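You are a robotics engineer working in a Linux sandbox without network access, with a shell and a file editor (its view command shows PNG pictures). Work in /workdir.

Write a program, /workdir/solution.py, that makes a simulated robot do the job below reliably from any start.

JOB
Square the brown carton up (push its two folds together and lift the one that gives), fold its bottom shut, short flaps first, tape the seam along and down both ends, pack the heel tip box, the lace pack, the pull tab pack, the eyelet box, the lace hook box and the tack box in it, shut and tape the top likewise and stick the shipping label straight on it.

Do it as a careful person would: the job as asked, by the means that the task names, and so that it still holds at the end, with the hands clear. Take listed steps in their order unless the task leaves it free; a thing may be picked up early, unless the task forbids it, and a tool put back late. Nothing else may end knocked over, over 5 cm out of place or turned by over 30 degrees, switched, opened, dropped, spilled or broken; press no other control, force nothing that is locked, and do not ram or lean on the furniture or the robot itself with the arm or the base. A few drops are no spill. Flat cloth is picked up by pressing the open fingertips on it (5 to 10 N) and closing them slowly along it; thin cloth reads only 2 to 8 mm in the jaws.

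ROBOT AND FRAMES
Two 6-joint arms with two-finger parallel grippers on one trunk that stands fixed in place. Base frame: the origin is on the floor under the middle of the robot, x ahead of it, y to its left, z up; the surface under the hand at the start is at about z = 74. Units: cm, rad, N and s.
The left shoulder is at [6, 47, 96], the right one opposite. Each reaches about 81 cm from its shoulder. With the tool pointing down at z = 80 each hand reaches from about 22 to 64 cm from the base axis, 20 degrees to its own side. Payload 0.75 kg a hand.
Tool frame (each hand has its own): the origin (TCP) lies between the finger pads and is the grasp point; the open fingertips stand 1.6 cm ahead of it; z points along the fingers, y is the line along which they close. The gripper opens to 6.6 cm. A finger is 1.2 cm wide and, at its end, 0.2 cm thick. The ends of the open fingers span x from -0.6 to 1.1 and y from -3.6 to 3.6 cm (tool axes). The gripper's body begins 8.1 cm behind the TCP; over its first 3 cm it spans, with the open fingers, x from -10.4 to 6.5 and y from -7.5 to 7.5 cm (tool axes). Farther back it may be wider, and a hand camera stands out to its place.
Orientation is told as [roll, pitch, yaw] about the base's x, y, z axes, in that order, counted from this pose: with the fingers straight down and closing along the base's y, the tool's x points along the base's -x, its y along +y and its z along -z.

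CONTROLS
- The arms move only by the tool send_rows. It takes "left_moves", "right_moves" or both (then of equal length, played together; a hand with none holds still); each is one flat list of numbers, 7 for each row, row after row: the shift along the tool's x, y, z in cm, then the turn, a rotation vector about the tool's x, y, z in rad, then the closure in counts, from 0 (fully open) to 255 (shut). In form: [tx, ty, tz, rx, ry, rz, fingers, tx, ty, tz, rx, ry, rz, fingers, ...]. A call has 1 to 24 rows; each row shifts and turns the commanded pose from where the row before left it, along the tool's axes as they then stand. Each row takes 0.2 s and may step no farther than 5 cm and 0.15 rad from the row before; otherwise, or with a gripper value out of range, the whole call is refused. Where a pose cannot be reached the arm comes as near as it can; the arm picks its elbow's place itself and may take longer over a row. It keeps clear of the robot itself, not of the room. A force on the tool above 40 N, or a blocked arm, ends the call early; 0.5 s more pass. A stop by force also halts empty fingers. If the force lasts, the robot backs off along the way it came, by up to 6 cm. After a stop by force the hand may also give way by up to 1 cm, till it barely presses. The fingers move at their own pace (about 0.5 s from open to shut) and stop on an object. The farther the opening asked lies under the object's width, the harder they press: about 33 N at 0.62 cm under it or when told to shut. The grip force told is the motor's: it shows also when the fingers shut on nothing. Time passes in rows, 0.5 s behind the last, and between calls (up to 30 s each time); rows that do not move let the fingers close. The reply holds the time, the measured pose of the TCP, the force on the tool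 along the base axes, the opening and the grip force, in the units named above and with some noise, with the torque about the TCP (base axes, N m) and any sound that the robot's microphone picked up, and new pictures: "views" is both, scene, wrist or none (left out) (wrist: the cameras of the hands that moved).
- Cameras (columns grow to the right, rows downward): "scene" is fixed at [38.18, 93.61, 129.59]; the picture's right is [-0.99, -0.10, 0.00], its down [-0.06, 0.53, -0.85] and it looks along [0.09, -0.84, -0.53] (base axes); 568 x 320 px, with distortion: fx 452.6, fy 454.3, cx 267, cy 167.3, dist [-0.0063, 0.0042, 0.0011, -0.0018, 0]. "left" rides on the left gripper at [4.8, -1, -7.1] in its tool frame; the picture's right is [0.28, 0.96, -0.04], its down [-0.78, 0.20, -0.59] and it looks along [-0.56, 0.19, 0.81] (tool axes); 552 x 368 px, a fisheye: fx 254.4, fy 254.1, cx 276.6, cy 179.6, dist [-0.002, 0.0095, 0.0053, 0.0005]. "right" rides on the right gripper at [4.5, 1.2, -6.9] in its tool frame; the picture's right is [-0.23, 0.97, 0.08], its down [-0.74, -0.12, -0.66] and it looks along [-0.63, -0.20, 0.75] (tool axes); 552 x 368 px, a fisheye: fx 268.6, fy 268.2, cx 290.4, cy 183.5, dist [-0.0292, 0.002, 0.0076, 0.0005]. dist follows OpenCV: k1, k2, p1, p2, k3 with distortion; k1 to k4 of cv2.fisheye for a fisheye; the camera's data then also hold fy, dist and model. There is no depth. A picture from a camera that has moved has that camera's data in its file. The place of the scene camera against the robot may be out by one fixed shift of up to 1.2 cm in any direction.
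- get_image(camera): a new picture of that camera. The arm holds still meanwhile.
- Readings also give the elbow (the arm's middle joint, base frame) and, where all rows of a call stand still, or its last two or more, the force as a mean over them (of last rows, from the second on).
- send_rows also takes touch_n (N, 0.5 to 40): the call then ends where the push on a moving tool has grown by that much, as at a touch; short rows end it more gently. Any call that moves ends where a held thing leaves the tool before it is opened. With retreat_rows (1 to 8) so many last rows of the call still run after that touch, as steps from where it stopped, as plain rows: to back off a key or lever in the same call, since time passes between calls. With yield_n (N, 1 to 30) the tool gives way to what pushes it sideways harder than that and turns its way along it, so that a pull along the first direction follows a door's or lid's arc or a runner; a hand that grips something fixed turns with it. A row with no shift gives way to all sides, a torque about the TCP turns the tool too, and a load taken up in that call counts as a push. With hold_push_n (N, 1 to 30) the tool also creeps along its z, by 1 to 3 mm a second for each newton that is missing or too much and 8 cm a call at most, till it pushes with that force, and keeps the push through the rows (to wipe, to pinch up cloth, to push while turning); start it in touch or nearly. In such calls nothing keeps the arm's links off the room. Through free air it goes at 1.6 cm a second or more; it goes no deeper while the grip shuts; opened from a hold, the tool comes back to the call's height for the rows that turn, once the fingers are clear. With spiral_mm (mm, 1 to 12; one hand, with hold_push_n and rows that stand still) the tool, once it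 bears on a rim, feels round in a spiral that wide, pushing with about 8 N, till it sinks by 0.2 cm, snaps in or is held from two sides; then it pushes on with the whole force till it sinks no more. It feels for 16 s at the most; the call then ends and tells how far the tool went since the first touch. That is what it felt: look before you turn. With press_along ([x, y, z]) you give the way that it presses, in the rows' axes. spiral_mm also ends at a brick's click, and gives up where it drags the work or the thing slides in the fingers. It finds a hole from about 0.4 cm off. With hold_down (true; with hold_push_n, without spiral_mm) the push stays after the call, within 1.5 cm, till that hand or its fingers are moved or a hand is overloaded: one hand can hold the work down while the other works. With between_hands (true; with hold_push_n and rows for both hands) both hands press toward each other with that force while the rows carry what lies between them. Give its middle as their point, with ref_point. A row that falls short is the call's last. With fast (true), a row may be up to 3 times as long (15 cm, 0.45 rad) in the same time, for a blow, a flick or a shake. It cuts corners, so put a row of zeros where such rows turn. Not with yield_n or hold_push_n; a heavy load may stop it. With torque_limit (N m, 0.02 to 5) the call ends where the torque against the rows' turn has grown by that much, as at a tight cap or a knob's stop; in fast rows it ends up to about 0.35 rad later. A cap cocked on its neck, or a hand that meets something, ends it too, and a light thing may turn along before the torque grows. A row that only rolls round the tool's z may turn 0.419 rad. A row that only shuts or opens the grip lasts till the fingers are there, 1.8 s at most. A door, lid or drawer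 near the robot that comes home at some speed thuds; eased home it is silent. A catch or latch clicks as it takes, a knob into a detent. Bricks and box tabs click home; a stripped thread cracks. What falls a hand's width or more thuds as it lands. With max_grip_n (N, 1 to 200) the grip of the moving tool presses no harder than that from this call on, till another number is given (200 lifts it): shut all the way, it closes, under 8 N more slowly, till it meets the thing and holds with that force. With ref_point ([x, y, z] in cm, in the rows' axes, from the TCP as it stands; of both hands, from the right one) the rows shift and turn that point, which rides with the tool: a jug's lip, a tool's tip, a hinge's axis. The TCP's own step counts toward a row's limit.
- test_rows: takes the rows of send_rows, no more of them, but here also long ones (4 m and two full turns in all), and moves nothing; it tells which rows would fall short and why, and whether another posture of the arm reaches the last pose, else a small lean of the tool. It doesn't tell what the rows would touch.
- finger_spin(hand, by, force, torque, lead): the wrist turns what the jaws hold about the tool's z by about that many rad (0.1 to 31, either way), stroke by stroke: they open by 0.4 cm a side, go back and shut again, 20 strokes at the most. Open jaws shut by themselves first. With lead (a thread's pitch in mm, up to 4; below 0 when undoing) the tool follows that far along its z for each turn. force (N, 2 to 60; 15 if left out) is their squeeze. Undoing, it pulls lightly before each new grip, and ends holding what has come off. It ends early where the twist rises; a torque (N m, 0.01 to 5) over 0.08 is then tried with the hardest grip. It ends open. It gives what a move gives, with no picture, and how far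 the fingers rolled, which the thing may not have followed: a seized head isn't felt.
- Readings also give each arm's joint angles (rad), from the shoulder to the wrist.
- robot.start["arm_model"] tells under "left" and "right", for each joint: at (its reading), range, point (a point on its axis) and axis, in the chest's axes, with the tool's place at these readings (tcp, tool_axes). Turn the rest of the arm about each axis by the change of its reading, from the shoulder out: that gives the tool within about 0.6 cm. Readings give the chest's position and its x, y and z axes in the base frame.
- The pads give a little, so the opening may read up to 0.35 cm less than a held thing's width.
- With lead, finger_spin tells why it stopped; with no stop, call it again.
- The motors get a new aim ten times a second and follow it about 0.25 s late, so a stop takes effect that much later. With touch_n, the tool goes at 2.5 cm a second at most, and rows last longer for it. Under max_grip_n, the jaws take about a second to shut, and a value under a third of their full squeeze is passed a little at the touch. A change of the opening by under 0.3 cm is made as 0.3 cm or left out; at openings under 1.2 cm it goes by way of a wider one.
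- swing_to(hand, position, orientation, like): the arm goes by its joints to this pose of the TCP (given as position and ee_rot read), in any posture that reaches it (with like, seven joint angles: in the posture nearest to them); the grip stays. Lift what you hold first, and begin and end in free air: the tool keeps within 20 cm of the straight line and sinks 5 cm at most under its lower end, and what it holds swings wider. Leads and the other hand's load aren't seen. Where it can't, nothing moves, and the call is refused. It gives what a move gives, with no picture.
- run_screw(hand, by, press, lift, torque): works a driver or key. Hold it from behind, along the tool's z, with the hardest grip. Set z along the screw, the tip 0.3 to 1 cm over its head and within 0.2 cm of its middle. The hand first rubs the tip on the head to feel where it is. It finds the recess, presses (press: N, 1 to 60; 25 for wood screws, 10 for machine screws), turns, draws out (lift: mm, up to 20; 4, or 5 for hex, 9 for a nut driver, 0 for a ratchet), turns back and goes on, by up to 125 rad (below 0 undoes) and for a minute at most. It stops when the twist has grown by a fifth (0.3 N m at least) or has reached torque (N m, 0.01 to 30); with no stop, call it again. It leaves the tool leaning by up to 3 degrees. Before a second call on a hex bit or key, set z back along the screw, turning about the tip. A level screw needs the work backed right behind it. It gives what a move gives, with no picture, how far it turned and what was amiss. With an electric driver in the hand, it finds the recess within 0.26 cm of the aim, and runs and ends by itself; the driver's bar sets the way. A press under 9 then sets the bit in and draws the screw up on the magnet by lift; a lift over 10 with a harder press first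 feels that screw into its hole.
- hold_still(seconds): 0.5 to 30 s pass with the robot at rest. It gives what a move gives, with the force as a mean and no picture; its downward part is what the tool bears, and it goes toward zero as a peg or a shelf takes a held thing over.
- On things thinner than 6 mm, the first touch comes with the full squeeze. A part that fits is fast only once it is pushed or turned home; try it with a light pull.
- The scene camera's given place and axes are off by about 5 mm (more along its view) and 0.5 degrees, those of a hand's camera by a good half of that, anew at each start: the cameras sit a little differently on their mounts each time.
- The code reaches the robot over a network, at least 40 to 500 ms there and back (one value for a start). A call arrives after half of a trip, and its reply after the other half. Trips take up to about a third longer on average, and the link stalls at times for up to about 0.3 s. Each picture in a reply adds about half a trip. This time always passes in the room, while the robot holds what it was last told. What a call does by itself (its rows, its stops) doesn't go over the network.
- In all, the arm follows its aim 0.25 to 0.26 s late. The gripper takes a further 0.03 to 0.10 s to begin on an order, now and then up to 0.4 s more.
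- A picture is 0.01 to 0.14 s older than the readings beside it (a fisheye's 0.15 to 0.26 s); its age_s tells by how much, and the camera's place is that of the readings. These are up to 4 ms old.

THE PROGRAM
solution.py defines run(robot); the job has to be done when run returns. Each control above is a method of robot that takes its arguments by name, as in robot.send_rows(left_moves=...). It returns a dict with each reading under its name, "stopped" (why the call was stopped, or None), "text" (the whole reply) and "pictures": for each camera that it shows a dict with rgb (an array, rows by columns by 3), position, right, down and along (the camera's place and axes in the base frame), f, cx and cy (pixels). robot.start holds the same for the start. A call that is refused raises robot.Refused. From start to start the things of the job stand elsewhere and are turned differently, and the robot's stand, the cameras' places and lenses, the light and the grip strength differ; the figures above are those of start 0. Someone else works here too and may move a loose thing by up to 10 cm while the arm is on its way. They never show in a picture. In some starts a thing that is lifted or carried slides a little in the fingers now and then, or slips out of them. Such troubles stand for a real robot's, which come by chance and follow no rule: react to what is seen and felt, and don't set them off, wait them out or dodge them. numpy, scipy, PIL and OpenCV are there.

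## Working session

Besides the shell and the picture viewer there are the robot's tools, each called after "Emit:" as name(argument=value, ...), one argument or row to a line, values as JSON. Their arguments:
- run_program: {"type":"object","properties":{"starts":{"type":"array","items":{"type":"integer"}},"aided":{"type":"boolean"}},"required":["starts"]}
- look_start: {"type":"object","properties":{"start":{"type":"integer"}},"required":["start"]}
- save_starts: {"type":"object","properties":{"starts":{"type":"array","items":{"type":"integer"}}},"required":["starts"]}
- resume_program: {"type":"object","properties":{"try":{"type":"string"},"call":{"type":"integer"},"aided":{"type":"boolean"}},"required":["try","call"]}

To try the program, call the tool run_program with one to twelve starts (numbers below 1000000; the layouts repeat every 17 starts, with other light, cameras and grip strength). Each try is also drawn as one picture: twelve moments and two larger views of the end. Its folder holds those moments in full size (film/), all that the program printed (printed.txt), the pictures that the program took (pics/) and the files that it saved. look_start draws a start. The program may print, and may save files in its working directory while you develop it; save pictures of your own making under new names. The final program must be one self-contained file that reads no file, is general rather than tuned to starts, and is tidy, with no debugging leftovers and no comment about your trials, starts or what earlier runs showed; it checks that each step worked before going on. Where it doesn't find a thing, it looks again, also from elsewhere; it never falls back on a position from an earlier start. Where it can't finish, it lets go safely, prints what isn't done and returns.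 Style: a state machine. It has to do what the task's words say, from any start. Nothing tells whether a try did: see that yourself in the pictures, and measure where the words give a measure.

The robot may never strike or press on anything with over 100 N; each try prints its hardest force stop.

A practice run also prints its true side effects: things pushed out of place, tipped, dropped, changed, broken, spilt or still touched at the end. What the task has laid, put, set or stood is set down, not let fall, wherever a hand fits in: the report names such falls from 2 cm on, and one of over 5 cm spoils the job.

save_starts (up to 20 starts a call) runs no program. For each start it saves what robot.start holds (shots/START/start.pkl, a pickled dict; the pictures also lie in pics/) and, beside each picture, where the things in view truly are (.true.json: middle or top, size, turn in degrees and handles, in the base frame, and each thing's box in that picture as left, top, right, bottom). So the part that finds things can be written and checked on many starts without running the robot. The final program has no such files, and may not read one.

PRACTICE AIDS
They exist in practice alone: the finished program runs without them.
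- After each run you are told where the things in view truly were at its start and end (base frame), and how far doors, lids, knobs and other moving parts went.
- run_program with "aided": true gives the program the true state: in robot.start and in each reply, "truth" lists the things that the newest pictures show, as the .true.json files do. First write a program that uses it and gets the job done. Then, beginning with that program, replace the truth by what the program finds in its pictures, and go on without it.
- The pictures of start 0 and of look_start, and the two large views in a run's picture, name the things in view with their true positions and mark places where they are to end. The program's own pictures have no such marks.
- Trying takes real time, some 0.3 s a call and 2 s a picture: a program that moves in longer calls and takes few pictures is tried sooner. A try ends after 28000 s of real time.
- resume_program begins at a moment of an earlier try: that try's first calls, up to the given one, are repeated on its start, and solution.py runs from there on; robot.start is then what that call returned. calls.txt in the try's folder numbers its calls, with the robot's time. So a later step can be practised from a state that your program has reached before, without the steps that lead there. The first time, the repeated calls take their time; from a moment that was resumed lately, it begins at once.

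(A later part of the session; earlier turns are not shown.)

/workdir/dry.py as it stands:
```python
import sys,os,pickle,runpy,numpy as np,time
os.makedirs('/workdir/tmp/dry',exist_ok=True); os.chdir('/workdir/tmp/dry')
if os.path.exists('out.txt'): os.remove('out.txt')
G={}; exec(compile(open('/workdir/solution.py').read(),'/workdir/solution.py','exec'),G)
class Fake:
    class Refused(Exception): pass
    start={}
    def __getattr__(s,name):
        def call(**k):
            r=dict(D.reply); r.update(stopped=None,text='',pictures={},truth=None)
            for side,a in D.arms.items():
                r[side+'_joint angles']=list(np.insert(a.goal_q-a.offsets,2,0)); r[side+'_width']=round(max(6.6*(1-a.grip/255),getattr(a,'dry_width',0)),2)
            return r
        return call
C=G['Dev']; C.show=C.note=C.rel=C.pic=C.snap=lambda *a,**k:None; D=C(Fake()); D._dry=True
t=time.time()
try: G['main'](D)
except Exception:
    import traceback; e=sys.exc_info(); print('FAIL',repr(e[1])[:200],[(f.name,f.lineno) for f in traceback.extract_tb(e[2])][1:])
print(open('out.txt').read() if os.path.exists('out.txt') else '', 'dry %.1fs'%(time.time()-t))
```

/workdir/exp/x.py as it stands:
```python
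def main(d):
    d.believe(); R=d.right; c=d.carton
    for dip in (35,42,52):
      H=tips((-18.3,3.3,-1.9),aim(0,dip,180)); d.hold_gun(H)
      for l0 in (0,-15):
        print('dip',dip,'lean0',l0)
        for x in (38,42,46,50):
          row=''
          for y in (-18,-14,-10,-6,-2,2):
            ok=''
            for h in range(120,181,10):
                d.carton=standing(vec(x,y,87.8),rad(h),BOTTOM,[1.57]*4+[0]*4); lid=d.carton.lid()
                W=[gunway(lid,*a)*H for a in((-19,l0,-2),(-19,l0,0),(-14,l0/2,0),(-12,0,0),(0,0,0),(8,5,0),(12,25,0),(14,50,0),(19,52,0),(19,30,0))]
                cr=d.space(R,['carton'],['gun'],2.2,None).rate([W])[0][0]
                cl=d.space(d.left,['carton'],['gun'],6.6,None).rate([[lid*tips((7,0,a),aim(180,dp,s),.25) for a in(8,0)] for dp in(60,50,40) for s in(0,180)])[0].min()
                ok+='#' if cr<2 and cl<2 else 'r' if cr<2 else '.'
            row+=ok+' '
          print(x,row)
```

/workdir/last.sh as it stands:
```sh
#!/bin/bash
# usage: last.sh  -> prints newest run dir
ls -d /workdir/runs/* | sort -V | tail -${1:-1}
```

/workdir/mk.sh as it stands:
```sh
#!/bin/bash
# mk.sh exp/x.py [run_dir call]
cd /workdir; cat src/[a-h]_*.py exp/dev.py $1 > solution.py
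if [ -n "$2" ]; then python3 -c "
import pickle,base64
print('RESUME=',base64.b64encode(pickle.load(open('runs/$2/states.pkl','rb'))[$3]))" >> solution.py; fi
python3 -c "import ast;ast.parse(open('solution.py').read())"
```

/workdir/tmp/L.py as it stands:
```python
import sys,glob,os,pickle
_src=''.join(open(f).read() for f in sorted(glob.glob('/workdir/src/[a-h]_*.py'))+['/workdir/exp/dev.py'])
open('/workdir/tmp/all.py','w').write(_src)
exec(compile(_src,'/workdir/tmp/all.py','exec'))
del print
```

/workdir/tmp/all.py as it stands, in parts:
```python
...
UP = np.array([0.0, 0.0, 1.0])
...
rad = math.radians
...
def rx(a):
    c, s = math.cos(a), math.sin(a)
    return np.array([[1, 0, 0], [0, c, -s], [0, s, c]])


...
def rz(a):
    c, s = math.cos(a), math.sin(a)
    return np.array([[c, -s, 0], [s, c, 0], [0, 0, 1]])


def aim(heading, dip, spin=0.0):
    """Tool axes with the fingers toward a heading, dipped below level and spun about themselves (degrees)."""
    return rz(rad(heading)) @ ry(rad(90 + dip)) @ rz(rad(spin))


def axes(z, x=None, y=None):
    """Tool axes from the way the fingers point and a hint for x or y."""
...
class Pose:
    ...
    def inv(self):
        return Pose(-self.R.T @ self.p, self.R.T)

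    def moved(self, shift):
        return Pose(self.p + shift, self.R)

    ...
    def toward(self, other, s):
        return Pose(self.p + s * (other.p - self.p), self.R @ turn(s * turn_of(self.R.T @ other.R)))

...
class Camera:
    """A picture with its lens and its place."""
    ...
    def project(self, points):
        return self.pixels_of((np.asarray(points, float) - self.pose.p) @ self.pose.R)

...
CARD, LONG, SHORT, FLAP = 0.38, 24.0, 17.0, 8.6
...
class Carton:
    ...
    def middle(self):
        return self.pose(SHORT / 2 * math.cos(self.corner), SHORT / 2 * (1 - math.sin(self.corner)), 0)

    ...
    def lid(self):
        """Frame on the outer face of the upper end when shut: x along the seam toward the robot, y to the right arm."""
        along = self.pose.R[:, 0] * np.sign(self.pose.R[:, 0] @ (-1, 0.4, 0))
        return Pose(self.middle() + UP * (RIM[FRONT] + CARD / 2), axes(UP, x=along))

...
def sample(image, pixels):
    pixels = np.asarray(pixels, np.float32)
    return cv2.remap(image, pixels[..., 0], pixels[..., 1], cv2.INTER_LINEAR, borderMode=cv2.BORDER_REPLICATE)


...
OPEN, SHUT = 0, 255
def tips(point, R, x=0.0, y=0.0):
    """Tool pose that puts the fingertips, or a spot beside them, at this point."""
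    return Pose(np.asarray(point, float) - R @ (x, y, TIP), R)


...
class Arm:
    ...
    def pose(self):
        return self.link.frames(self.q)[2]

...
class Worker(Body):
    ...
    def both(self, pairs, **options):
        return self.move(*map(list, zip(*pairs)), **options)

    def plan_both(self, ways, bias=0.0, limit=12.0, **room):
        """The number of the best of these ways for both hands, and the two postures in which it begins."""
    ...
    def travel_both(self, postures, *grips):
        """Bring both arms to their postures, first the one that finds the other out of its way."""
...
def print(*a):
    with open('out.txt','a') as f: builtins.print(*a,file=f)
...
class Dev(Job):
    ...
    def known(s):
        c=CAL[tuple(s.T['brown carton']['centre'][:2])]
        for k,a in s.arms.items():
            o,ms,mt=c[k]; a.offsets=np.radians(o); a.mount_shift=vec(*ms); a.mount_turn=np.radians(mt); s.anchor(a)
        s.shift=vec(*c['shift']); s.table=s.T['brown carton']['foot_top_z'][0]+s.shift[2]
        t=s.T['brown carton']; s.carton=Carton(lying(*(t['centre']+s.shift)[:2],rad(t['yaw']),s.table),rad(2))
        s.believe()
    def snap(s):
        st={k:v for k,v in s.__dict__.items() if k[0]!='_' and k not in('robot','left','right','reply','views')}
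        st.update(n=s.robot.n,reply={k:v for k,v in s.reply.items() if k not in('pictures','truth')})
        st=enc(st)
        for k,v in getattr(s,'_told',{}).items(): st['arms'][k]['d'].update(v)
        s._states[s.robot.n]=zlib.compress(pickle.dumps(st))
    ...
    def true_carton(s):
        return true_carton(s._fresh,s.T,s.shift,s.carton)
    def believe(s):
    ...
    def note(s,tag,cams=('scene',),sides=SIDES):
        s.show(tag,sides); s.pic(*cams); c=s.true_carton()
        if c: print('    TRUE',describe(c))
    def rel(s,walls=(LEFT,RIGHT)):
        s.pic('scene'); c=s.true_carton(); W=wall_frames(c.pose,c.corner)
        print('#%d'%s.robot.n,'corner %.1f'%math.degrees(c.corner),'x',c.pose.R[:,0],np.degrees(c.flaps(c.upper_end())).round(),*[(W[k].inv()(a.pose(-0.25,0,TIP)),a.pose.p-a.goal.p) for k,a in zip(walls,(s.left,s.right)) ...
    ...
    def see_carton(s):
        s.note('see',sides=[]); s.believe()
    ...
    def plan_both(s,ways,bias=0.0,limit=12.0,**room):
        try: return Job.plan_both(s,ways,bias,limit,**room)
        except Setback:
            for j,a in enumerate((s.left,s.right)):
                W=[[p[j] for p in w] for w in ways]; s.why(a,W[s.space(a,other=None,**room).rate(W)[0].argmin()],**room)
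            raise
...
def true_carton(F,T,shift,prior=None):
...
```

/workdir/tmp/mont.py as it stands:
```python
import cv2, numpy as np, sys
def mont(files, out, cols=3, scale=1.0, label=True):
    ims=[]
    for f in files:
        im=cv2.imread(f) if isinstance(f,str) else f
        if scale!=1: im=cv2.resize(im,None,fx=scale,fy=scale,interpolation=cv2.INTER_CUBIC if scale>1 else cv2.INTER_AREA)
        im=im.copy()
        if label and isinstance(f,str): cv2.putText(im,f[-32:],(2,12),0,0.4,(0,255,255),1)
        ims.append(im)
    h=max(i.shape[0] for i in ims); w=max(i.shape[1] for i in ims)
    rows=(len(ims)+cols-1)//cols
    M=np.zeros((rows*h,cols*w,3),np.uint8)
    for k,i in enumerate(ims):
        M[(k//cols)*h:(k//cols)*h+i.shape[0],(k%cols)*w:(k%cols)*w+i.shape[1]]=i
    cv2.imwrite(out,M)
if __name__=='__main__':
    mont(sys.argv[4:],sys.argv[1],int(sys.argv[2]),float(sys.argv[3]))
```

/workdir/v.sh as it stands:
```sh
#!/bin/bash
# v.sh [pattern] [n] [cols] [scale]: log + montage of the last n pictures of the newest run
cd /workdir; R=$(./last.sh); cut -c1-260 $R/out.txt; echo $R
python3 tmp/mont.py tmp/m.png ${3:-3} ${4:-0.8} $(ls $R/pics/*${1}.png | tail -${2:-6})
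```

View /workdir/tmp/m.png

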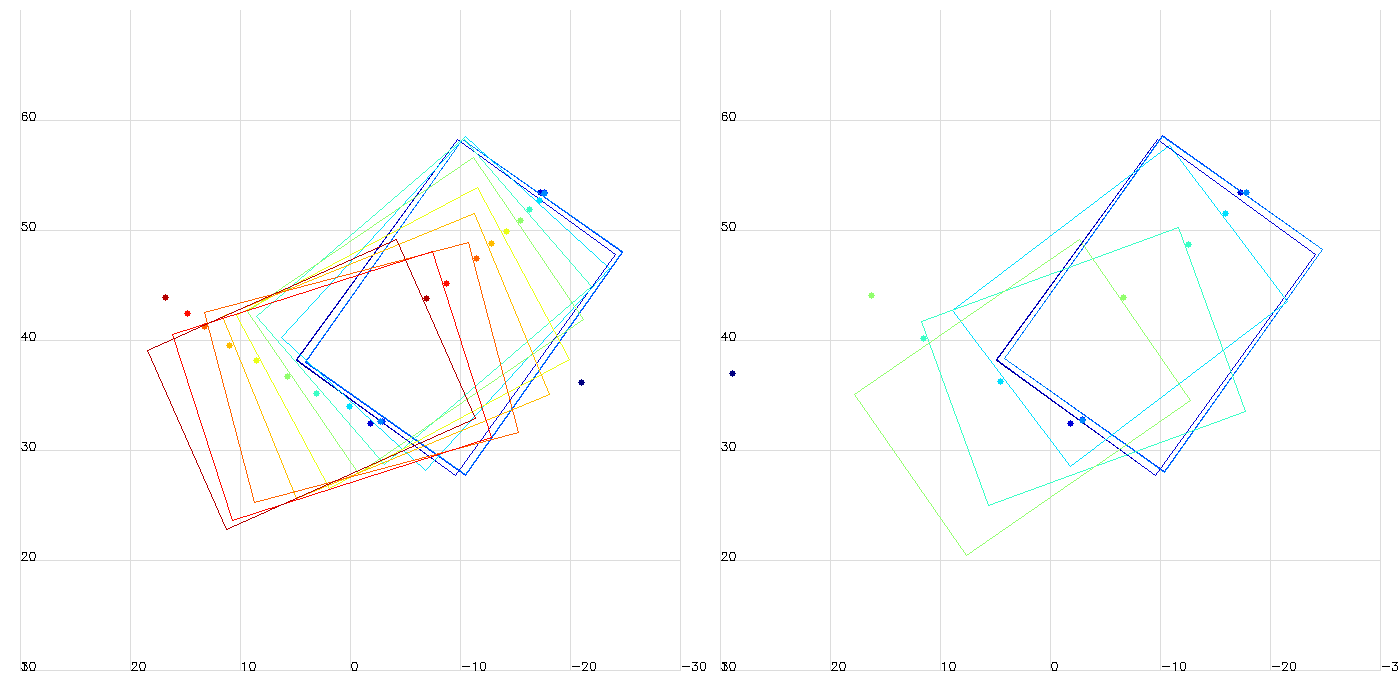

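```bash
cd /workdir && cat > exp/r3.py <<'E'
def main(d):
    d.see_carton(); c0=d.carton; lid=c0.lid()
    f0=Pose(c0.middle()-UP*2.0,axes(UP,x=-lid.R[:,0])); f1=Pose((45,-8,f0.p[2]+3),rz(rad(-90)))
    def tipsat(f,loose,skews,dips,spins,lift=0):
        return tuple(f.moved(UP*lift)*tips((s*(LONG/2+CARD+loose),0,0),aim(90+90*s+k,dp,sp),0.25) for s,k,dp,sp in zip((-1,1),skews,dips,spins))
    kl,kr,dl,s0=-35,-30,15,(180,180)
    W=[tipsat(f0,l,(kl,kr),(dl,20),s0) for l in(3,-.8)]
    W+=[tipsat(f0.toward(f1,s),-.8,(kl*(1-s),kr*(1-s)),(dl*(1-s)+20*s,20),s0,2.5) for s in np.linspace(0,1,5)]
    W+=[tipsat(f1.moved((0,y,0)),-.8,(0,0),(20,20),s0,z) for y,z in ((4,2.5),(8,1),(12,0))]
    i,q=d.plan_both([W],without=['carton'],width=3,limit=40); print(d.cost)
    d.travel_both(q,SHUT)
    for p in W[1:]:
        assert d.both([p],pace=1.2); d.rel()
E
./mk.sh exp/r3.py 049_start0 190 && python3 dry.py
```

```text
3.2477659794815286
 dry 0.2s
```

Emit:
resume_program(
  try="049_start0",
  call=190,
  aided=true,
)

```text
start 0: the program ran to its end; ended at 320 s after 22 calls; force stops 0; side effects: order carton back is still touched; picture: runs/053_start0/film.png
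truly, at the start (base frame, cm): brown carton middle [41.6, 9.6, 74.2], turned -88.0 degrees; heel tip box middle [66.9, 41.7, 76.5], turned 143.0 degrees; brown carton inside top [37.1, 9.5, 82.9], turned -88.0 degrees; lace pack middle [59.4, 33.4, 75.9], turned 64.0 degrees; pull tab pack middle [72.6, 34.2, 75.8], turned 44.0 degrees; eyelet box middle [52.0, 36.4, 76.2], turned 74.0 degrees; lace hook box middle [63.9, 26.4, 76.2], turned 145.0 degrees; tack box middle [59.4, 44.3, 76.1], turned 78.0 degrees; shipping label middle [62.0, -42.8, 81.6], turned -89.0 degrees; brown carton back bottom flap middle [32.7, -7.7, 75.2], turned to 0.0 degrees (shut 90.0, open 0.0); brown carton front bottom flap middle [32.2, 9.3, 74.2], turned to 0.0 degrees (shut 90.0, open 0.0); brown carton left bottom flap middle [32.5, 12.8, 74.9], turned to 0.0 degrees (shut 90.0, open 0.0); brown carton back wall middle [42.1, -7.4, 75.2], turned to 178.0 degrees (shut 90.0, open 0.0); brown carton left wall middle [41.5, 13.1, 74.9], turned to 2.0 degrees (shut 90.0, open 0.0); brown carton back top flap middle [51.5, -7.1, 75.2], turned to 0.0 degrees (shut 90.0, open 0.0); brown carton front top flap middle [51.0, 9.9, 74.2], turned to 0.0 degrees (shut 90.0, open 0.0)
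truly, at the end (base frame, cm): brown carton middle [23.8, -1.7, 87.7], turned -72.0 degrees; heel tip box middle [66.9, 41.7, 76.5], turned 143.0 degrees; brown carton inside top [32.1, 1.0, 92.1], turned -72.0 degrees; lace pack middle [59.4, 33.4, 75.9], turned 64.0 degrees; pull tab pack middle [72.6, 34.2, 75.8], turned 44.0 degrees; eyelet box middle [52.0, 36.4, 76.2], turned 74.0 degrees; lace hook box middle [63.9, 26.4, 76.2], turned 145.0 degrees; tack box middle [59.4, 44.3, 76.1], turned 78.0 degrees; shipping label middle [62.0, -42.8, 81.6], turned -89.0 degrees; brown carton right wall middle [35.8, -10.6, 87.7], turned to 89.9 degrees (shut 90.0, open 0.0); brown carton right bottom flap middle [34.5, -6.5, 92.4], turned to 90.0 degrees (shut 90.0, open 0.0); brown carton right top flap middle [35.8, -10.6, 78.7], turned to -0.0 degrees (shut 90.0, open 0.0); brown carton back wall middle [40.3, 3.6, 87.7], turned to 90.1 degrees (shut 90.0, open 0.0); brown carton back bottom flap middle [36.2, 2.3, 92.7], turned to 90.2 degrees (shut 90.0, open 0.0); brown carton left wall middle [28.3, 12.6, 87.7], turned to 89.9 degrees (shut 90.0, open 0.0); brown carton left bottom flap middle [29.7, 8.5, 92.4], turned to 90.0 degrees (shut 90.0, open 0.0)
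truly, parts that move: brown carton back bottom flap turns from 90 (shut) to 0 (open) degrees: 0 at the start, 0 to 90.3 on the way, 90.2 at the end; brown carton front bottom flap turns from 90 (shut) to 0 (open) degrees: 0 at the start, 0 to 90.2 on the way, 90.2 at the end; brown carton left bottom flap turns from 90 (shut) to 0 (open) degrees: 0 at the start, 0 to 90 on the way, 90 at the end; brown carton back wall turns from 90 (shut) to 0 (open) degrees: 178 at the start, 90.1 to 178 on the way, 90.1 at the end; brown carton left wall turns from 90 (shut) to 0 (open) degrees: 2 at the start, 2 to 89.9 on the way, 89.9 at the end; brown carton back top flap turns from 90 (shut) to 0 (open) degrees: 0 at the start, -0.2 to 0.1 on the way, 0.1 at the end; brown carton front top flap turns from 90 (shut) to 0 (open) degrees: 0 at the start, 0 to 1.2 on the way, 1.2 at the end; brown carton right wall turns from 90 (shut) to 0 (open) degrees: 89.9 at the start, 89.9 to 89.9 on the way, 89.9 at the end
```

```bash
cd /workdir && sed -i "s/cut -c1-260 \$R\/out.txt;/cut -c1-260 \$R\/out.txt | sed 's\/array\/\/g; s\/np.float64\/\/g';/" v.sh; ./v.sh scene 9 3 0.7 | sed 's/\[90. 90. 90. 90.\]//'
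```

```text
    TRUE mid[43.  -9.6 87.8] x[ 0.81 -0.59 -0.  ] z[-0.  0. -1.] corner 89.9 flaps[90 90 90 90  1  0 -1  0]
3.25281890048677
#196 corner 89.9 x [ 0.82 -0.58  0.  ]  (([-0.17,  0.62,  2.4 ]), ([-0.82, -0.05,  0.09])) (([-0.15,  0.53,  2.3 ]), ([ 0.9 , -1.21,  0.17]))
#198 corner 89.9 x [ 0.81 -0.58 -0.03]  (([-0.18,  0.59,  2.41]), ([-0.94,  0.01, -0.64])) (([-0.13,  0.6 ,  1.07]), ([ 0.8 , -1.23,  0.01]))
#200 corner 89.9 x [ 0.67 -0.75  0.  ]  (([ 0.2 ,  0.66, -0.02]), ([-0.69,  0.05, -0.73])) (([-0.42,  0.62, -0.92]), ([ 1.01, -1.35,  0.14]))
#202 corner 89.9 x [ 0.46 -0.89 -0.  ]  (([-2.81,  0.66, -0.97]), ([ 0.03,  0.4 , -0.52])) (([ 2.53,  0.67, -1.42]), ([ 0.95, -1.62, -0.11]))
#204 corner 89.9 x [ 0.25 -0.97 -0.  ]  (([-5.7 ,  0.67, -1.75]), ([ 0.33,  0.66, -0.51])) (([ 5.23,  0.68, -2.05]), ([ 0.73, -1.54, -0.23]))
#206 corner 89.9 x [-0.01 -1.   -0.  ]  (([-9.21, -0.05, -2.84]), ([ 0.63,  0.62, -0.2 ])) (([ 8.93,  0.63, -2.84]), ([ 0.15, -0.84, -0.2 ]))
#208 corner 89.9 x [ 0.09 -1.   -0.  ]  (([-11.05,  -0.99,  -3.13]), ([0.04, 0.02, 0.1 ])) (([ 8.62,  0.27, -2.65]), ([-0.14, -0.26, -0.38]))
#210 corner 89.9 x [ 0.2  -0.98 -0.  ]  (([-13.35,  -1.53,  -1.76]), ([-0.1 ,  0.  ,  0.22])) (([ 8.58,  0.34, -1.21]), ([-0.16, -0.16, -0.33]))
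#212 corner 89.9 x [ 0.31 -0.95 -0.  ]  (([-16.08,  -2.  ,  -0.84]), ([-0.02, -0.15,  0.3 ])) (([ 8.6 ,  0.25, -0.17]), ([-0.18, -0.47, -0.38]))
/workdir/runs/053_start0
```

```bash
cd /workdir && cat > exp/r3.py <<'E'
def main(d):
    d.see_carton(); c0=d.carton; lid=c0.lid()
    f0=Pose(c0.middle()-UP*2.0,axes(UP,x=-lid.R[:,0]))
    def tipsat(f,loose,skews,dips,spins,lift=0):
        return tuple(f.moved(UP*lift)*tips((s*(LONG/2+CARD+loose),0,0),aim(90+90*s+k,dp,sp),0.25) for s,k,dp,sp in zip((-1,1),skews,dips,spins))
    kl,kr,dl,s0=-35,-30,15,(180,180)
    W=[tipsat(f0,l,(kl,kr),(dl,20),s0) for l in(3,-.8)]
    W+=[tipsat(Pose(f0.p+(x,y,0),rz(rad(a))@f0.R),-.8,(kl*k,kr*k),(dl,20),s0,z) for x,y,z,a,k in((0,0,2,0,1),(0,0,4,0,1),(0,0,4,0,1),(0,0,4,0,1),(0,4,4,0,1),(3,4,4,0,1),(3,4,4,-10,1),(3,4,4,-20,1),(3,4,4,-20,.6),(3,4,4,-30,.6),(3,4,4,-30,.2))]
    i,q=d.plan_both([W],without=['carton'],width=3,limit=40); print(d.cost)
    d.travel_both(q,SHUT)
    for p in W[1:]:
        assert d.both([p],pace=1.2); d.rel(); print('      ',d.reply['t'],d.true_carton().middle(),d.left.force,d.right.force)
E
./mk.sh exp/r3.py 049_start0 190 && python3 dry.py
```

```text
FAIL AttributeError("'NoneType' object has no attribute 'middle'") [('main', 1109)]
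3.580031983608032
 dry 0.2s
```

Emit:
resume_program(
  try="049_start0",
  call=190,
  aided=true,
)

```text
start 0: the program ran to its end; ended at 292 s after 1 calls; force stops 0; side effects: none; picture: runs/054_start0/film.png
truly, at the start (base frame, cm): brown carton middle [41.6, 9.6, 74.2], turned -88.0 degrees; heel tip box middle [66.9, 41.7, 76.5], turned 143.0 degrees; brown carton inside top [37.1, 9.5, 82.9], turned -88.0 degrees; lace pack middle [59.4, 33.4, 75.9], turned 64.0 degrees; pull tab pack middle [72.6, 34.2, 75.8], turned 44.0 degrees; eyelet box middle [52.0, 36.4, 76.2], turned 74.0 degrees; lace hook box middle [63.9, 26.4, 76.2], turned 145.0 degrees; tack box middle [59.4, 44.3, 76.1], turned 78.0 degrees; shipping label middle [62.0, -42.8, 81.6], turned -89.0 degrees; brown carton back bottom flap middle [32.7, -7.7, 75.2], turned to 0.0 degrees (shut 90.0, open 0.0); brown carton front bottom flap middle [32.2, 9.3, 74.2], turned to 0.0 degrees (shut 90.0, open 0.0); brown carton left bottom flap middle [32.5, 12.8, 74.9], turned to 0.0 degrees (shut 90.0, open 0.0); brown carton back wall middle [42.1, -7.4, 75.2], turned to 178.0 degrees (shut 90.0, open 0.0); brown carton left wall middle [41.5, 13.1, 74.9], turned to 2.0 degrees (shut 90.0, open 0.0); brown carton back top flap middle [51.5, -7.1, 75.2], turned to 0.0 degrees (shut 90.0, open 0.0); brown carton front top flap middle [51.0, 9.9, 74.2], turned to 0.0 degrees (shut 90.0, open 0.0)
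truly, at the end (base frame, cm): brown carton middle [37.1, -16.7, 87.7], turned -36.0 degrees; heel tip box middle [66.9, 41.7, 76.5], turned 143.0 degrees; brown carton inside top [42.2, -9.7, 92.1], turned -36.0 degrees; lace pack middle [59.4, 33.4, 75.9], turned 64.0 degrees; pull tab pack middle [72.6, 34.2, 75.8], turned 44.0 degrees; eyelet box middle [52.0, 36.4, 76.2], turned 74.0 degrees; lace hook box middle [63.9, 26.4, 76.2], turned 145.0 degrees; tack box middle [59.4, 44.3, 76.1], turned 78.0 degrees; shipping label middle [62.0, -42.8, 81.6], turned -89.0 degrees; red tape gun middle [39.4, -33.7, 76.9], turned -6.0 degrees; brown carton front top flap middle [37.2, -16.6, 78.3], turned to 1.2 degrees (shut 90.0, open 0.0); brown carton front bottom flap middle [39.7, -13.2, 92.7], turned to 90.2 degrees (shut 90.0, open 0.0); brown carton right wall middle [52.1, -16.8, 87.7], turned to 89.9 degrees (shut 90.0, open 0.0); brown carton right top flap middle [52.1, -16.8, 78.7], turned to -0.0 degrees (shut 90.0, open 0.0); brown carton back bottom flap middle [44.8, -6.1, 92.7], turned to 90.3 degrees (shut 90.0, open 0.0); label feeder middle [64.6, -42.8, 77.8], turned -89.0 degrees
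truly, parts that move: brown carton back bottom flap turns from 90 (shut) to 0 (open) degrees: 0 at the start, 0 to 90.3 on the way, 90.3 at the end; brown carton front bottom flap turns from 90 (shut) to 0 (open) degrees: 0 at the start, 0 to 90.2 on the way, 90.2 at the end; brown carton left bottom flap turns from 90 (shut) to 0 (open) degrees: 0 at the start, 0 to 0 on the way, 0 at the end; brown carton back wall turns from 90 (shut) to 0 (open) degrees: 178 at the start, 178 to 178 on the way, 178 at the end; brown carton left wall turns from 90 (shut) to 0 (open) degrees: 2 at the start, 2 to 2 on the way, 2 at the end; brown carton back top flap turns from 90 (shut) to 0 (open) degrees: 0 at the start, 0 to 0 on the way, 0 at the end; brown carton front top flap turns from 90 (shut) to 0 (open) degrees: 0 at the start, 0 to 1.2 on the way, 1.2 at the end; brown carton right wall turns from 90 (shut) to 0 (open) degrees: 89.9 at the start, 89.9 to 89.9 on the way, 89.9 at the end
```

```bash
cd /workdir && ./v.sh scene 9 3 0.7 | sed 's/\[90. 90. 90. 90.\]//'
```

```text
    TRUE mid[43.  -9.6 87.8] x[ 0.81 -0.59 -0.  ] z[-0.  0. -1.] corner 89.9 flaps[90 90 90 90  1  0 -1  0]
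left cost [0.66] stretch [33. 37. 37. 37. 37. 37. 33. 35. 37. 40. 37. 40. 37.]
   slack [0.12 0.19 0.21 0.23 0.23 0.23 0.29 0.4  0.73 0.67 0.74 0.67 0.68] bend [0.9 0.8 0.8 0.7 0.7 0.7 0.8 0.8 0.9 1.  0.9 1.  0.8]
   slack [0.07 0.13 0.16 0.19 0.19 0.19 0.19 0.27 0.48 0.65 0.44 0.63 0.42] bend [-0.9 -0.8 -0.8 -0.7 -0.7 -0.7 -0.8 -0.8 -0.9 -1.  -0.9 -1.  -0.8]
   free [2.4 3.  3.5 4.  4.  4.  4.4 4.2 3.9 3.3 4.  3.4 4. ]
right cost [inf] stretch [59. 56. 56. 56. 56. 56. 57. 60. 55. 49. 53. 48. 52.]
   slack [0.06 0.19 0.23 0.26 0.26 0.26 0.22 0.03 0.32 0.49 0.36 0.52 0.4 ] bend [1.7 1.6 1.6 1.6 1.6 1.6 1.6 1.7 1.4 1.2 1.5 1.3 1.5]
   slack [0.06 0.19 0.23 0.24 0.24 0.24 0.22 0.03 0.32 0.49 0.36 0.52 0.38] bend [-1.7 -1.6 -1.6 -1.6 -1.6 -1.6 -1.6 -1.7 -1.4 -1.2 -1.5 -1.3 -1.5]
   free [0.9 1.2 1.3 1.4 1.4 1.4 1.1 1.1 1.5 2.4 1.7 2.6 1.9]
FAIL Setback('the hands have no room to work') [('main', 1106), ('plan_both', 1043), ('plan_both', 745)]
/workdir/runs/054_start0
```

```bash
cd /workdir && sed -i 's/(0,4,4,0,1),(3,4,4,0,1)/(0,2,4,0,1),(3,0,4,0,1)/; s/(3,4,4,/(3,0,4,/g' exp/r3.py; ./mk.sh exp/r3.py 049_start0 190
```

```text
(no output)
```

Emit:
resume_program(
  try="049_start0",
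  call=190,
  aided=true,
)

```text
start 0: the program ran to its end; ended at 322 s after 28 calls; force stops 0; side effects: order carton right is still touched; order carton left is still touched; picture: runs/055_start0/film.png
truly, at the start (base frame, cm): brown carton middle [41.6, 9.6, 74.2], turned -88.0 degrees; heel tip box middle [66.9, 41.7, 76.5], turned 143.0 degrees; brown carton inside top [37.1, 9.5, 82.9], turned -88.0 degrees; lace pack middle [59.4, 33.4, 75.9], turned 64.0 degrees; pull tab pack middle [72.6, 34.2, 75.8], turned 44.0 degrees; eyelet box middle [52.0, 36.4, 76.2], turned 74.0 degrees; lace hook box middle [63.9, 26.4, 76.2], turned 145.0 degrees; tack box middle [59.4, 44.3, 76.1], turned 78.0 degrees; shipping label middle [62.0, -42.8, 81.6], turned -89.0 degrees; brown carton back bottom flap middle [32.7, -7.7, 75.2], turned to 0.0 degrees (shut 90.0, open 0.0); brown carton front bottom flap middle [32.2, 9.3, 74.2], turned to 0.0 degrees (shut 90.0, open 0.0); brown carton left bottom flap middle [32.5, 12.8, 74.9], turned to 0.0 degrees (shut 90.0, open 0.0); brown carton back wall middle [42.1, -7.4, 75.2], turned to 178.0 degrees (shut 90.0, open 0.0); brown carton left wall middle [41.5, 13.1, 74.9], turned to 2.0 degrees (shut 90.0, open 0.0); brown carton back top flap middle [51.5, -7.1, 75.2], turned to 0.0 degrees (shut 90.0, open 0.0); brown carton front top flap middle [51.0, 9.9, 74.2], turned to 0.0 degrees (shut 90.0, open 0.0)
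truly, at the end (base frame, cm): brown carton middle [37.9, -13.6, 90.7], turned -67.0 degrees; heel tip box middle [66.9, 41.7, 76.5], turned 143.0 degrees; brown carton inside top [46.0, -10.4, 95.0], turned -67.0 degrees; lace pack middle [59.4, 33.4, 75.9], turned 64.0 degrees; pull tab pack middle [72.6, 34.2, 75.8], turned 44.0 degrees; eyelet box middle [52.0, 36.4, 76.2], turned 74.0 degrees; lace hook box middle [63.9, 26.4, 76.2], turned 145.0 degrees; tack box middle [59.4, 44.3, 76.1], turned 78.0 degrees; shipping label middle [62.0, -42.8, 81.6], turned -89.0 degrees; brown carton right wall middle [50.6, -21.5, 90.0], turned to 89.9 degrees (shut 90.0, open 0.0); brown carton left wall middle [41.2, 0.9, 91.1], turned to 89.9 degrees (shut 90.0, open 0.0); brown carton left top flap middle [40.9, 1.3, 82.1], turned to -0.0 degrees (shut 90.0, open 0.0); brown carton right bottom flap middle [49.1, -17.7, 94.8], turned to 90.0 degrees (shut 90.0, open 0.0); brown carton left bottom flap middle [43.0, -3.2, 95.5], turned to 90.0 degrees (shut 90.0, open 0.0); brown carton right top flap middle [50.3, -21.2, 81.0], turned to -0.0 degrees (shut 90.0, open 0.0); brown carton front bottom flap middle [42.0, -12.1, 95.6], turned to 90.2 degrees (shut 90.0, open 0.0)
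truly, parts that move: brown carton back bottom flap turns from 90 (shut) to 0 (open) degrees: 0 at the start, 0 to 90.3 on the way, 90.2 at the end; brown carton front bottom flap turns from 90 (shut) to 0 (open) degrees: 0 at the start, 0 to 90.2 on the way, 90.2 at the end; brown carton left bottom flap turns from 90 (shut) to 0 (open) degrees: 0 at the start, 0 to 90 on the way, 90 at the end; brown carton back wall turns from 90 (shut) to 0 (open) degrees: 178 at the start, 90.1 to 178 on the way, 90.1 at the end; brown carton left wall turns from 90 (shut) to 0 (open) degrees: 2 at the start, 2 to 89.9 on the way, 89.9 at the end; brown carton back top flap turns from 90 (shut) to 0 (open) degrees: 0 at the start, -0.2 to 0 on the way, -0.2 at the end; brown carton front top flap turns from 90 (shut) to 0 (open) degrees: 0 at the start, 0 to 1.2 on the way, 1.2 at the end; brown carton right wall turns from 90 (shut) to 0 (open) degrees: 89.9 at the start, 89.9 to 89.9 on the way, 89.9 at the end
```

```bash
cd /workdir && ./v.sh scene 9 3 0.7 | sed 's/\[90. 90. 90. 90.\]//'
```

```text
    TRUE mid[43.  -9.6 87.8] x[ 0.81 -0.59 -0.  ] z[-0.  0. -1.] corner 89.9 flaps[90 90 90 90  1  0 -1  0]
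3.25281890048677
#196 corner 89.9 x [ 0.82 -0.58 -0.  ]  (([-0.14,  0.67,  2.51]), ([-0.9 ,  0.04, -0.01])) (([-0.18,  0.55,  2.32]), ([ 0.86, -1.19,  0.14]))
       308.3 [ 43.05 -10.24  87.8 ] [-16.4  17.6   8.6] [30.7 -2.7 -7.4]
#198 corner 89.9 x [ 0.82 -0.58 -0.01]  (([-0.16,  0.65,  2.48]), ([-0.97, -0.07, -0.68])) (([-0.11,  0.54,  1.39]), ([ 0.79, -1.22,  0.17]))
       309.7 [ 42.96 -10.34  88.99] [-1.  -6.8 -8.2] [23.1 -2.5 -8.5]
#200 corner 89.9 x [ 0.81 -0.58 -0.01]  (([-0.16,  0.6 ,  2.5 ]), ([-0.85, -0.03, -0.76])) (([-0.13,  0.55,  1.42]), ([ 0.85, -1.22, -0.05]))
       310.8 [ 43.04 -10.31  90.86] [ -0.1  -4.  -13.4] [17.7 -3.3 -6.5]
#202 corner 89.9 x [ 0.81 -0.58 -0.01]  (([-0.17,  0.6 ,  2.49]), ([-0.84, -0.02, -0.74])) (([-0.13,  0.55,  1.42]), ([ 0.85, -1.22, -0.05]))
       311.7 [ 43.04 -10.31  90.86] [ -1.5  -4.4 -13.5] [17.7 -4.1 -7.4]
#204 corner 89.9 x [ 0.81 -0.58 -0.01]  (([-0.17,  0.6 ,  2.48]), ([-0.84, -0.02, -0.74])) (([-0.13,  0.55,  1.44]), ([ 0.85, -1.22, -0.05]))
       312.6 [ 43.04 -10.31  90.87] [ -0.8  -5.  -14.2] [17.7 -3.6 -7.2]
#206 corner 89.9 x [ 0.82 -0.57 -0.05]  (([-0.15,  0.55,  2.49]), ([-0.79, -0.31, -0.56])) (([-0.17,  0.62,  0.77]), ([ 1.03, -1.44, -0.2 ]))
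       313.7 [43.17 -8.55 90.56] [  0.7  -7.2 -11.9] [-12.5 -11.2   3.2]
#208 corner 89.9 x [ 0.82 -0.57 -0.06]  (([-0.19,  0.57,  2.49]), ([-0.94, -0.23, -0.47])) (([-0.14,  0.69,  0.8 ]), ([ 0.95, -1.42, -0.25]))
       315.2 [ 46.02 -10.51  90.59] [-17.7  15.2   4.6] [-19.7  -7.6   2.3]
#210 corner 89.9 x [ 0.71 -0.7  -0.03]  (([-0.19,  0.55,  2.47]), ([-0.78, -0.05, -0.55])) (([-0.12,  0.59,  0.94]), ([ 0.95, -1.29,  0.1 ]))
       316.4 [ 46.1  -10.37  90.79] [-18.1  13.2   5.6] [26.6 -4.5 -6.5]
#212 corner 89.9 x [ 0.57 -0.82 -0.04]  (([-0.07,  0.58,  2.58]), ([-0.53,  0.15, -0.47])) (([-0.13,  0.7 ,  0.81]), ([ 0.97, -1.56,  0.12]))
       317.5 [ 46.27 -10.35  90.83] [-17.6  16.2   4.8] [20.8 -6.1 -7. ]
#214 corner 89.9 x [ 0.55 -0.83 -0.05]  (([-0.07,  0.59,  2.55]), ([-0.19,  0.23, -0.54])) (([0.02, 0.66, 0.88]), ([ 0.93, -1.67, -0.19]))
       318.9 [ 46.38 -10.43  90.65] [  6.8  -1.5 -11.1] [-12.2  -8.6   2.8]
#216 corner 89.9 x [ 0.41 -0.91 -0.03]  (([-0.05,  0.6 ,  2.53]), ([-0.14,  0.4 , -0.66])) (([-0.03,  0.7 ,  1.16]), ([ 0.87, -1.59,  0.01]))
       320.0 [ 46.4  -10.24  90.83] [-16.9  17.1   4. ] [18.8 -8.8 -7. ]
#218 corner 89.9 x [ 0.39 -0.92 -0.04]  (([0.06, 0.57, 2.6 ]), ([ 0.28,  0.47, -0.71])) (([0.01, 0.65, 1.16]), ([ 0.87, -1.63, -0.42]))
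       321.4 [ 46.66 -10.24  90.62] [  7.7   1.1 -11.8] [-11.4 -11.9   2.4]
/workdir/runs/055_start0
```

```bash
cd /workdir/tmp && cat > p2.py <<'E'
from L import *
I=[]
for s in range(17):
    st=pickle.load(open(f'/workdir/shots/{s}/start.pkl','rb'))
    T={t['name']:t for c in ('scene','left','right') for t in __import__('json').load(open(glob.glob(f'/workdir/shots/{s}/pics/*{c}.true.json')[0]))['things']}
    z=T['brown carton']['foot_top_z'][0]; k=2.4
    X,Y=np.meshgrid(np.arange(90,10,-1/k),np.arange(65,-65,-1/k),indexing='ij'); P=np.stack([X,Y,X*0+z],-1)
    cam=Camera(st['pictures']['scene']); uv=cam.project(P); im=sample(cam.rgb,uv); im[(uv<0).any(-1)|(uv>(cam.w,cam.h)).any(-1)]=0
    im=im[...,::-1].copy()
    for x in (30,50,70): cv2.line(im,(0,int((90-x)*k)),(400,int((90-x)*k)),(0,0,255))
    for y in (-40,-20,0,20,40): cv2.line(im,(int((65-y)*k),0),(int((65-y)*k),400),(0,0,255))
    cv2.putText(im,str(s),(3,16),0,.6,(0,255,255),2); I.append(im)
I+=[I[0]*0]*3
cv2.imwrite('m.png',np.vstack([np.hstack(I[i:i+5]) for i in range(0,20,5)]))
E
python3 p2.py; python3 -c "
import pickle;L=pickle.load(open('layouts.pkl','rb'));print(type(L)); print(str(L[0])[:600])"
```

```text
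<class 'dict'>
{'brown carton': {'name': 'brown carton', 'centre': [41.6, 9.6, 74.2], 'size': [24.0, 10.1, 0.4], 'yaw': -88.0, 'tilt': 0, 'foot_top_z': [74.0, 74.4], 'box': [95, 9, 133, 87]}, 'heel tip box': {'name': 'heel tip box', 'centre': [66.9, 41.7, 76.5], 'size': [7.4, 5.3, 3.7], 'yaw': 143.0, 'tilt': 0, 'foot_top_z': [74.6, 78.3], 'box': [205, 183, 255, 228]}, 'brown carton inside': {'name': 'brown carton inside', 'top': [37.1, 9.5, 82.9], 'size': [22.8, 15.8], 'yaw': -88.0}, 'lace pack': {'name': 'lace pack', 'centre': [59.4, 33.4, 75.9], 'size': [8.9, 4.2, 2.6], 'yaw': 64.0, 'tilt': 0, 'foot_top_z'Traceback (most recent call last):
  File "/workdir/tmp/p2.py", line 6, in <module>
    z=T['brown carton']['foot_top_z'][0]; k=2.4
      ~^^^^^^^^^^^^^^^^
KeyError: 'brown carton'
```

View /workdir/tmp/m.png

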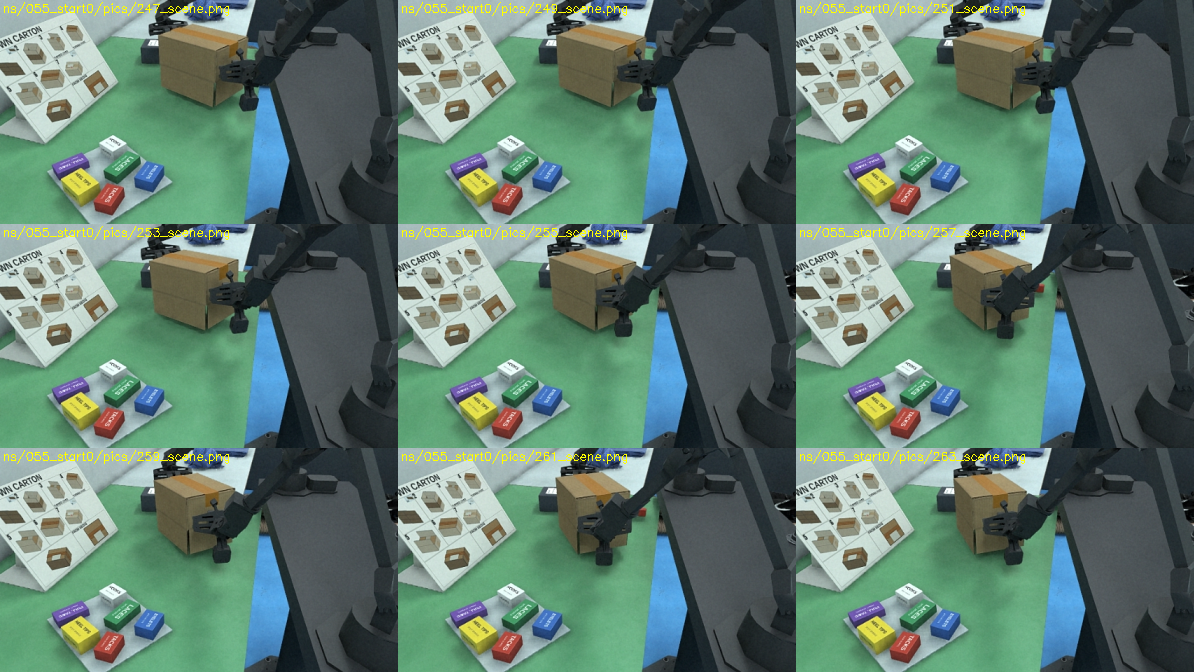

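```bash
cd /workdir/tmp && sed -i "s/z=T\['brown carton'\]\['foot_top_z'\]\[0\]/z=74/" p2.py && python3 p2.py
```

```text
(no output)
```

View /workdir/tmp/m.png

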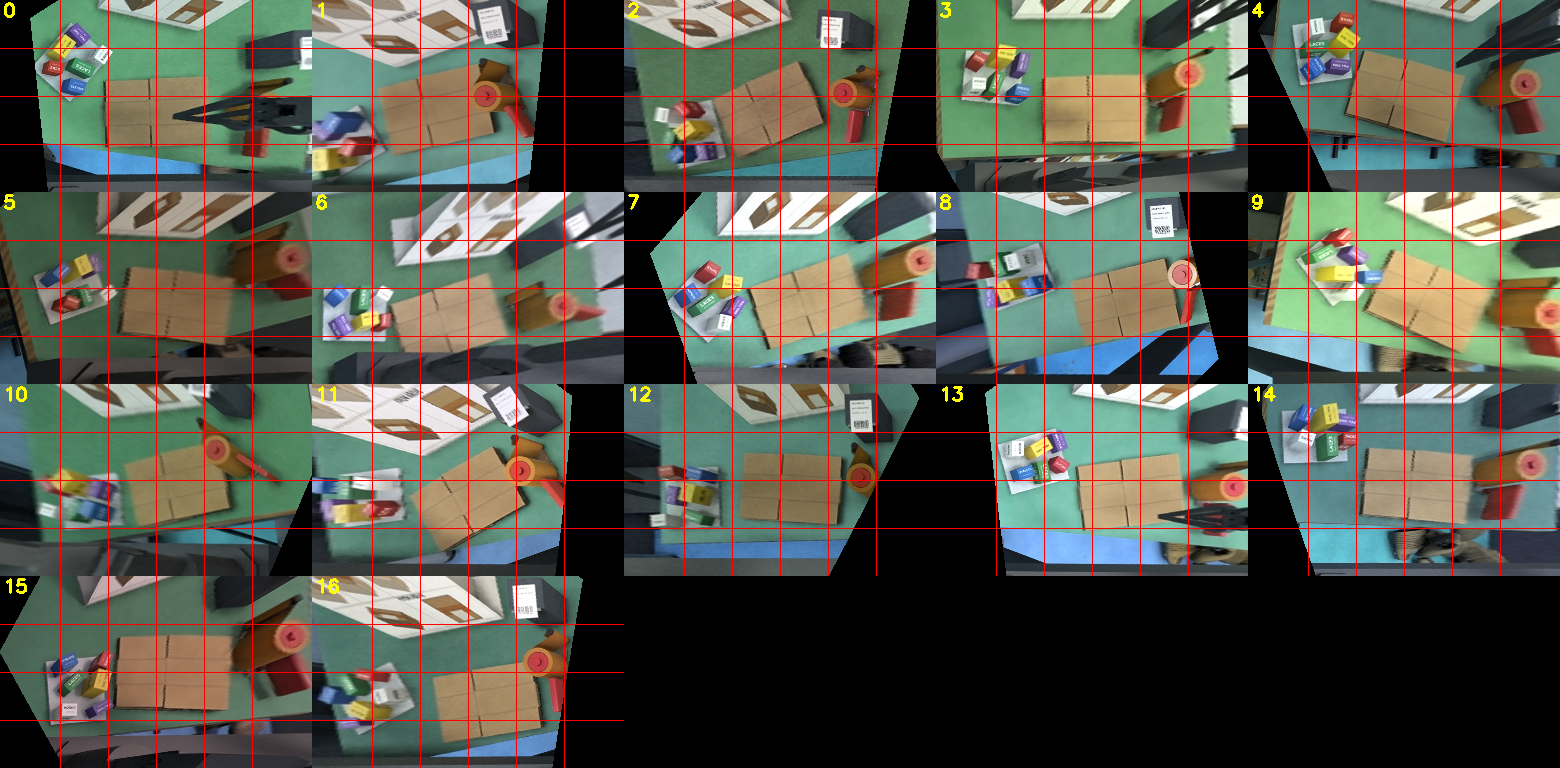

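```bash
cd /workdir && cat > exp/r2.py <<'E'
def main(d):
    d.see_carton(); c0=d.carton; lid=c0.lid()
    f0=Pose(c0.middle(),axes(UP,x=-lid.R[:,0])); f1=Pose((44,5,f0.p[2]),rz(rad(-90)))
    def corners(f,loose,dip,spin):
        return tuple(f*tips((s*(LONG/2+CARD),-s*(SHORT/2+CARD),-1),aim(45+90*s,dip,spin),0.25).moved(rz(rad(45+90*s))[:,0]*(3.3-loose)) for s in(-1,1))
    opts=[(dp,sp) for dp in(15,30,45) for sp in(0,180)]
    ways=[[corners(f0,l,*o) for l in(6,1,-.6)]+[corners(f0.toward(f1,s),-.6,*o) for s in(.25,.5,.75,1)]+[corners(f1,6,*o)] for o in opts]
    i,q=d.plan_both(ways,without=['carton'],width=6.6); w=ways[i]; print(opts[i],d.cost)
    d.travel_both(q,OPEN)
    for p in w[1:]:
        assert d.both([p],pace=1.2); d.note('c')
    d.carton.pose=f1*f0.inv()*c0.pose; d.believe(); c0=d.carton
    f1=Pose(c0.middle()-UP*1.4,axes(UP,x=c0.pose.R[:,0]))
    def tipsat(f,loose,dp):
        return tuple(f*tips((s*(LONG/2+CARD+loose),0,0),aim(90+90*s,dp,180),0.25) for s in (-1,1))
    W=[tipsat(f1,l,18) for l in(4,.5,-1.7)]
    for a,l in((0,2),(20,2),(45,2),(70,2),(90,3),(120,2),(150,2),(180,2),(180,0)):
        R=f1.R@rx(rad(a)); h=-(np.array([(0,y,z) for y in(-8.9,8.9) for z in(6.65,-12.3)])@R.T)[:,2].min()
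        f=Pose((*f1.p[:2],d.table+h+l),R); dp=np.interp(a,(0,45,135,180),(18,0,0,-18)); W.append(tipsat(f,-1.7,dp))
    W+=[tipsat(f,1,dp),tipsat(f.moved(UP*2),4,dp)]
    i,q=d.plan_both([W],without=['carton'],width=6.6); print(d.cost); d.travel_both(q,OPEN)
    for p in W[1:]:
        assert d.both([p],pace=1.2); d.rel(); print('      ',d.left.force,d.right.force)
    d.see_carton()
E
./mk.sh exp/r2.py 049_start0 190 && python3 dry.py | head -12
```

```text
FAIL Setback('the hands have no room to work') [('main', 1105), ('plan_both', 1043), ('plan_both', 745)]
left cost [inf] stretch [34. 38. 39. 43. 49. 55. 61. 65.]
   slack [ 0.38  0.43  0.45  0.55  0.42  0.22 -0.2  -0.19] bend [1.  0.9 0.9 1.1 1.3 1.6 2.  2.1]
   slack [ 0.71  0.65  0.63  0.55  0.42  0.22 -0.2  -0.25] bend [-1.  -0.9 -0.9 -1.1 -1.3 -1.6 -2.  -2.1]
   free [3.7 3.2 3.  2.5 1.7 1.  1.2 0.6]
right cost [0.36] stretch [46. 45. 45. 38. 33. 31. 33. 26.]
   slack [ 0.49  0.5   0.51  0.51  0.3   0.06 -0.42 -0.45] bend [1.5 1.4 1.4 1.2 1.  0.9 0.9 1. ]
   slack [0.36 0.44 0.46 0.64 0.73 0.77 0.74 0.66] bend [-1.5 -1.4 -1.4 -1.2 -1.  -0.9 -0.9 -1. ]
   free [2.5 2.5 2.5 3.3 3.9 4.2 3.9 3.3]
 dry 0.0s
```

```bash
cd /workdir && sed -i 's/f1=Pose((44,5,f0.p\[2\]),rz(rad(-90)))/f1=Pose((42,6,f0.p[2]),rz(rad(-78)))/; s/corners(f1,6,/corners(f1,4,/' exp/r2.py; ./mk.sh exp/r2.py 049_start0 190 && python3 dry.py | head -12
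```

```text
(30, 0) 0.7256679389406149
2.0933724729245284
       [13.6 -2.2  2.3] [-1.   0.1 -9.8]
       [13.6 -2.2  2.3] [-1.   0.1 -9.8]
       [13.6 -2.2  2.3] [-1.   0.1 -9.8]
       [13.6 -2.2  2.3] [-1.   0.1 -9.8]
       [13.6 -2.2  2.3] [-1.   0.1 -9.8]
       [13.6 -2.2  2.3] [-1.   0.1 -9.8]
       [13.6 -2.2  2.3] [-1.   0.1 -9.8]
       [13.6 -2.2  2.3] [-1.   0.1 -9.8]
       [13.6 -2.2  2.3] [-1.   0.1 -9.8]
       [13.6 -2.2  2.3] [-1.   0.1 -9.8]
```

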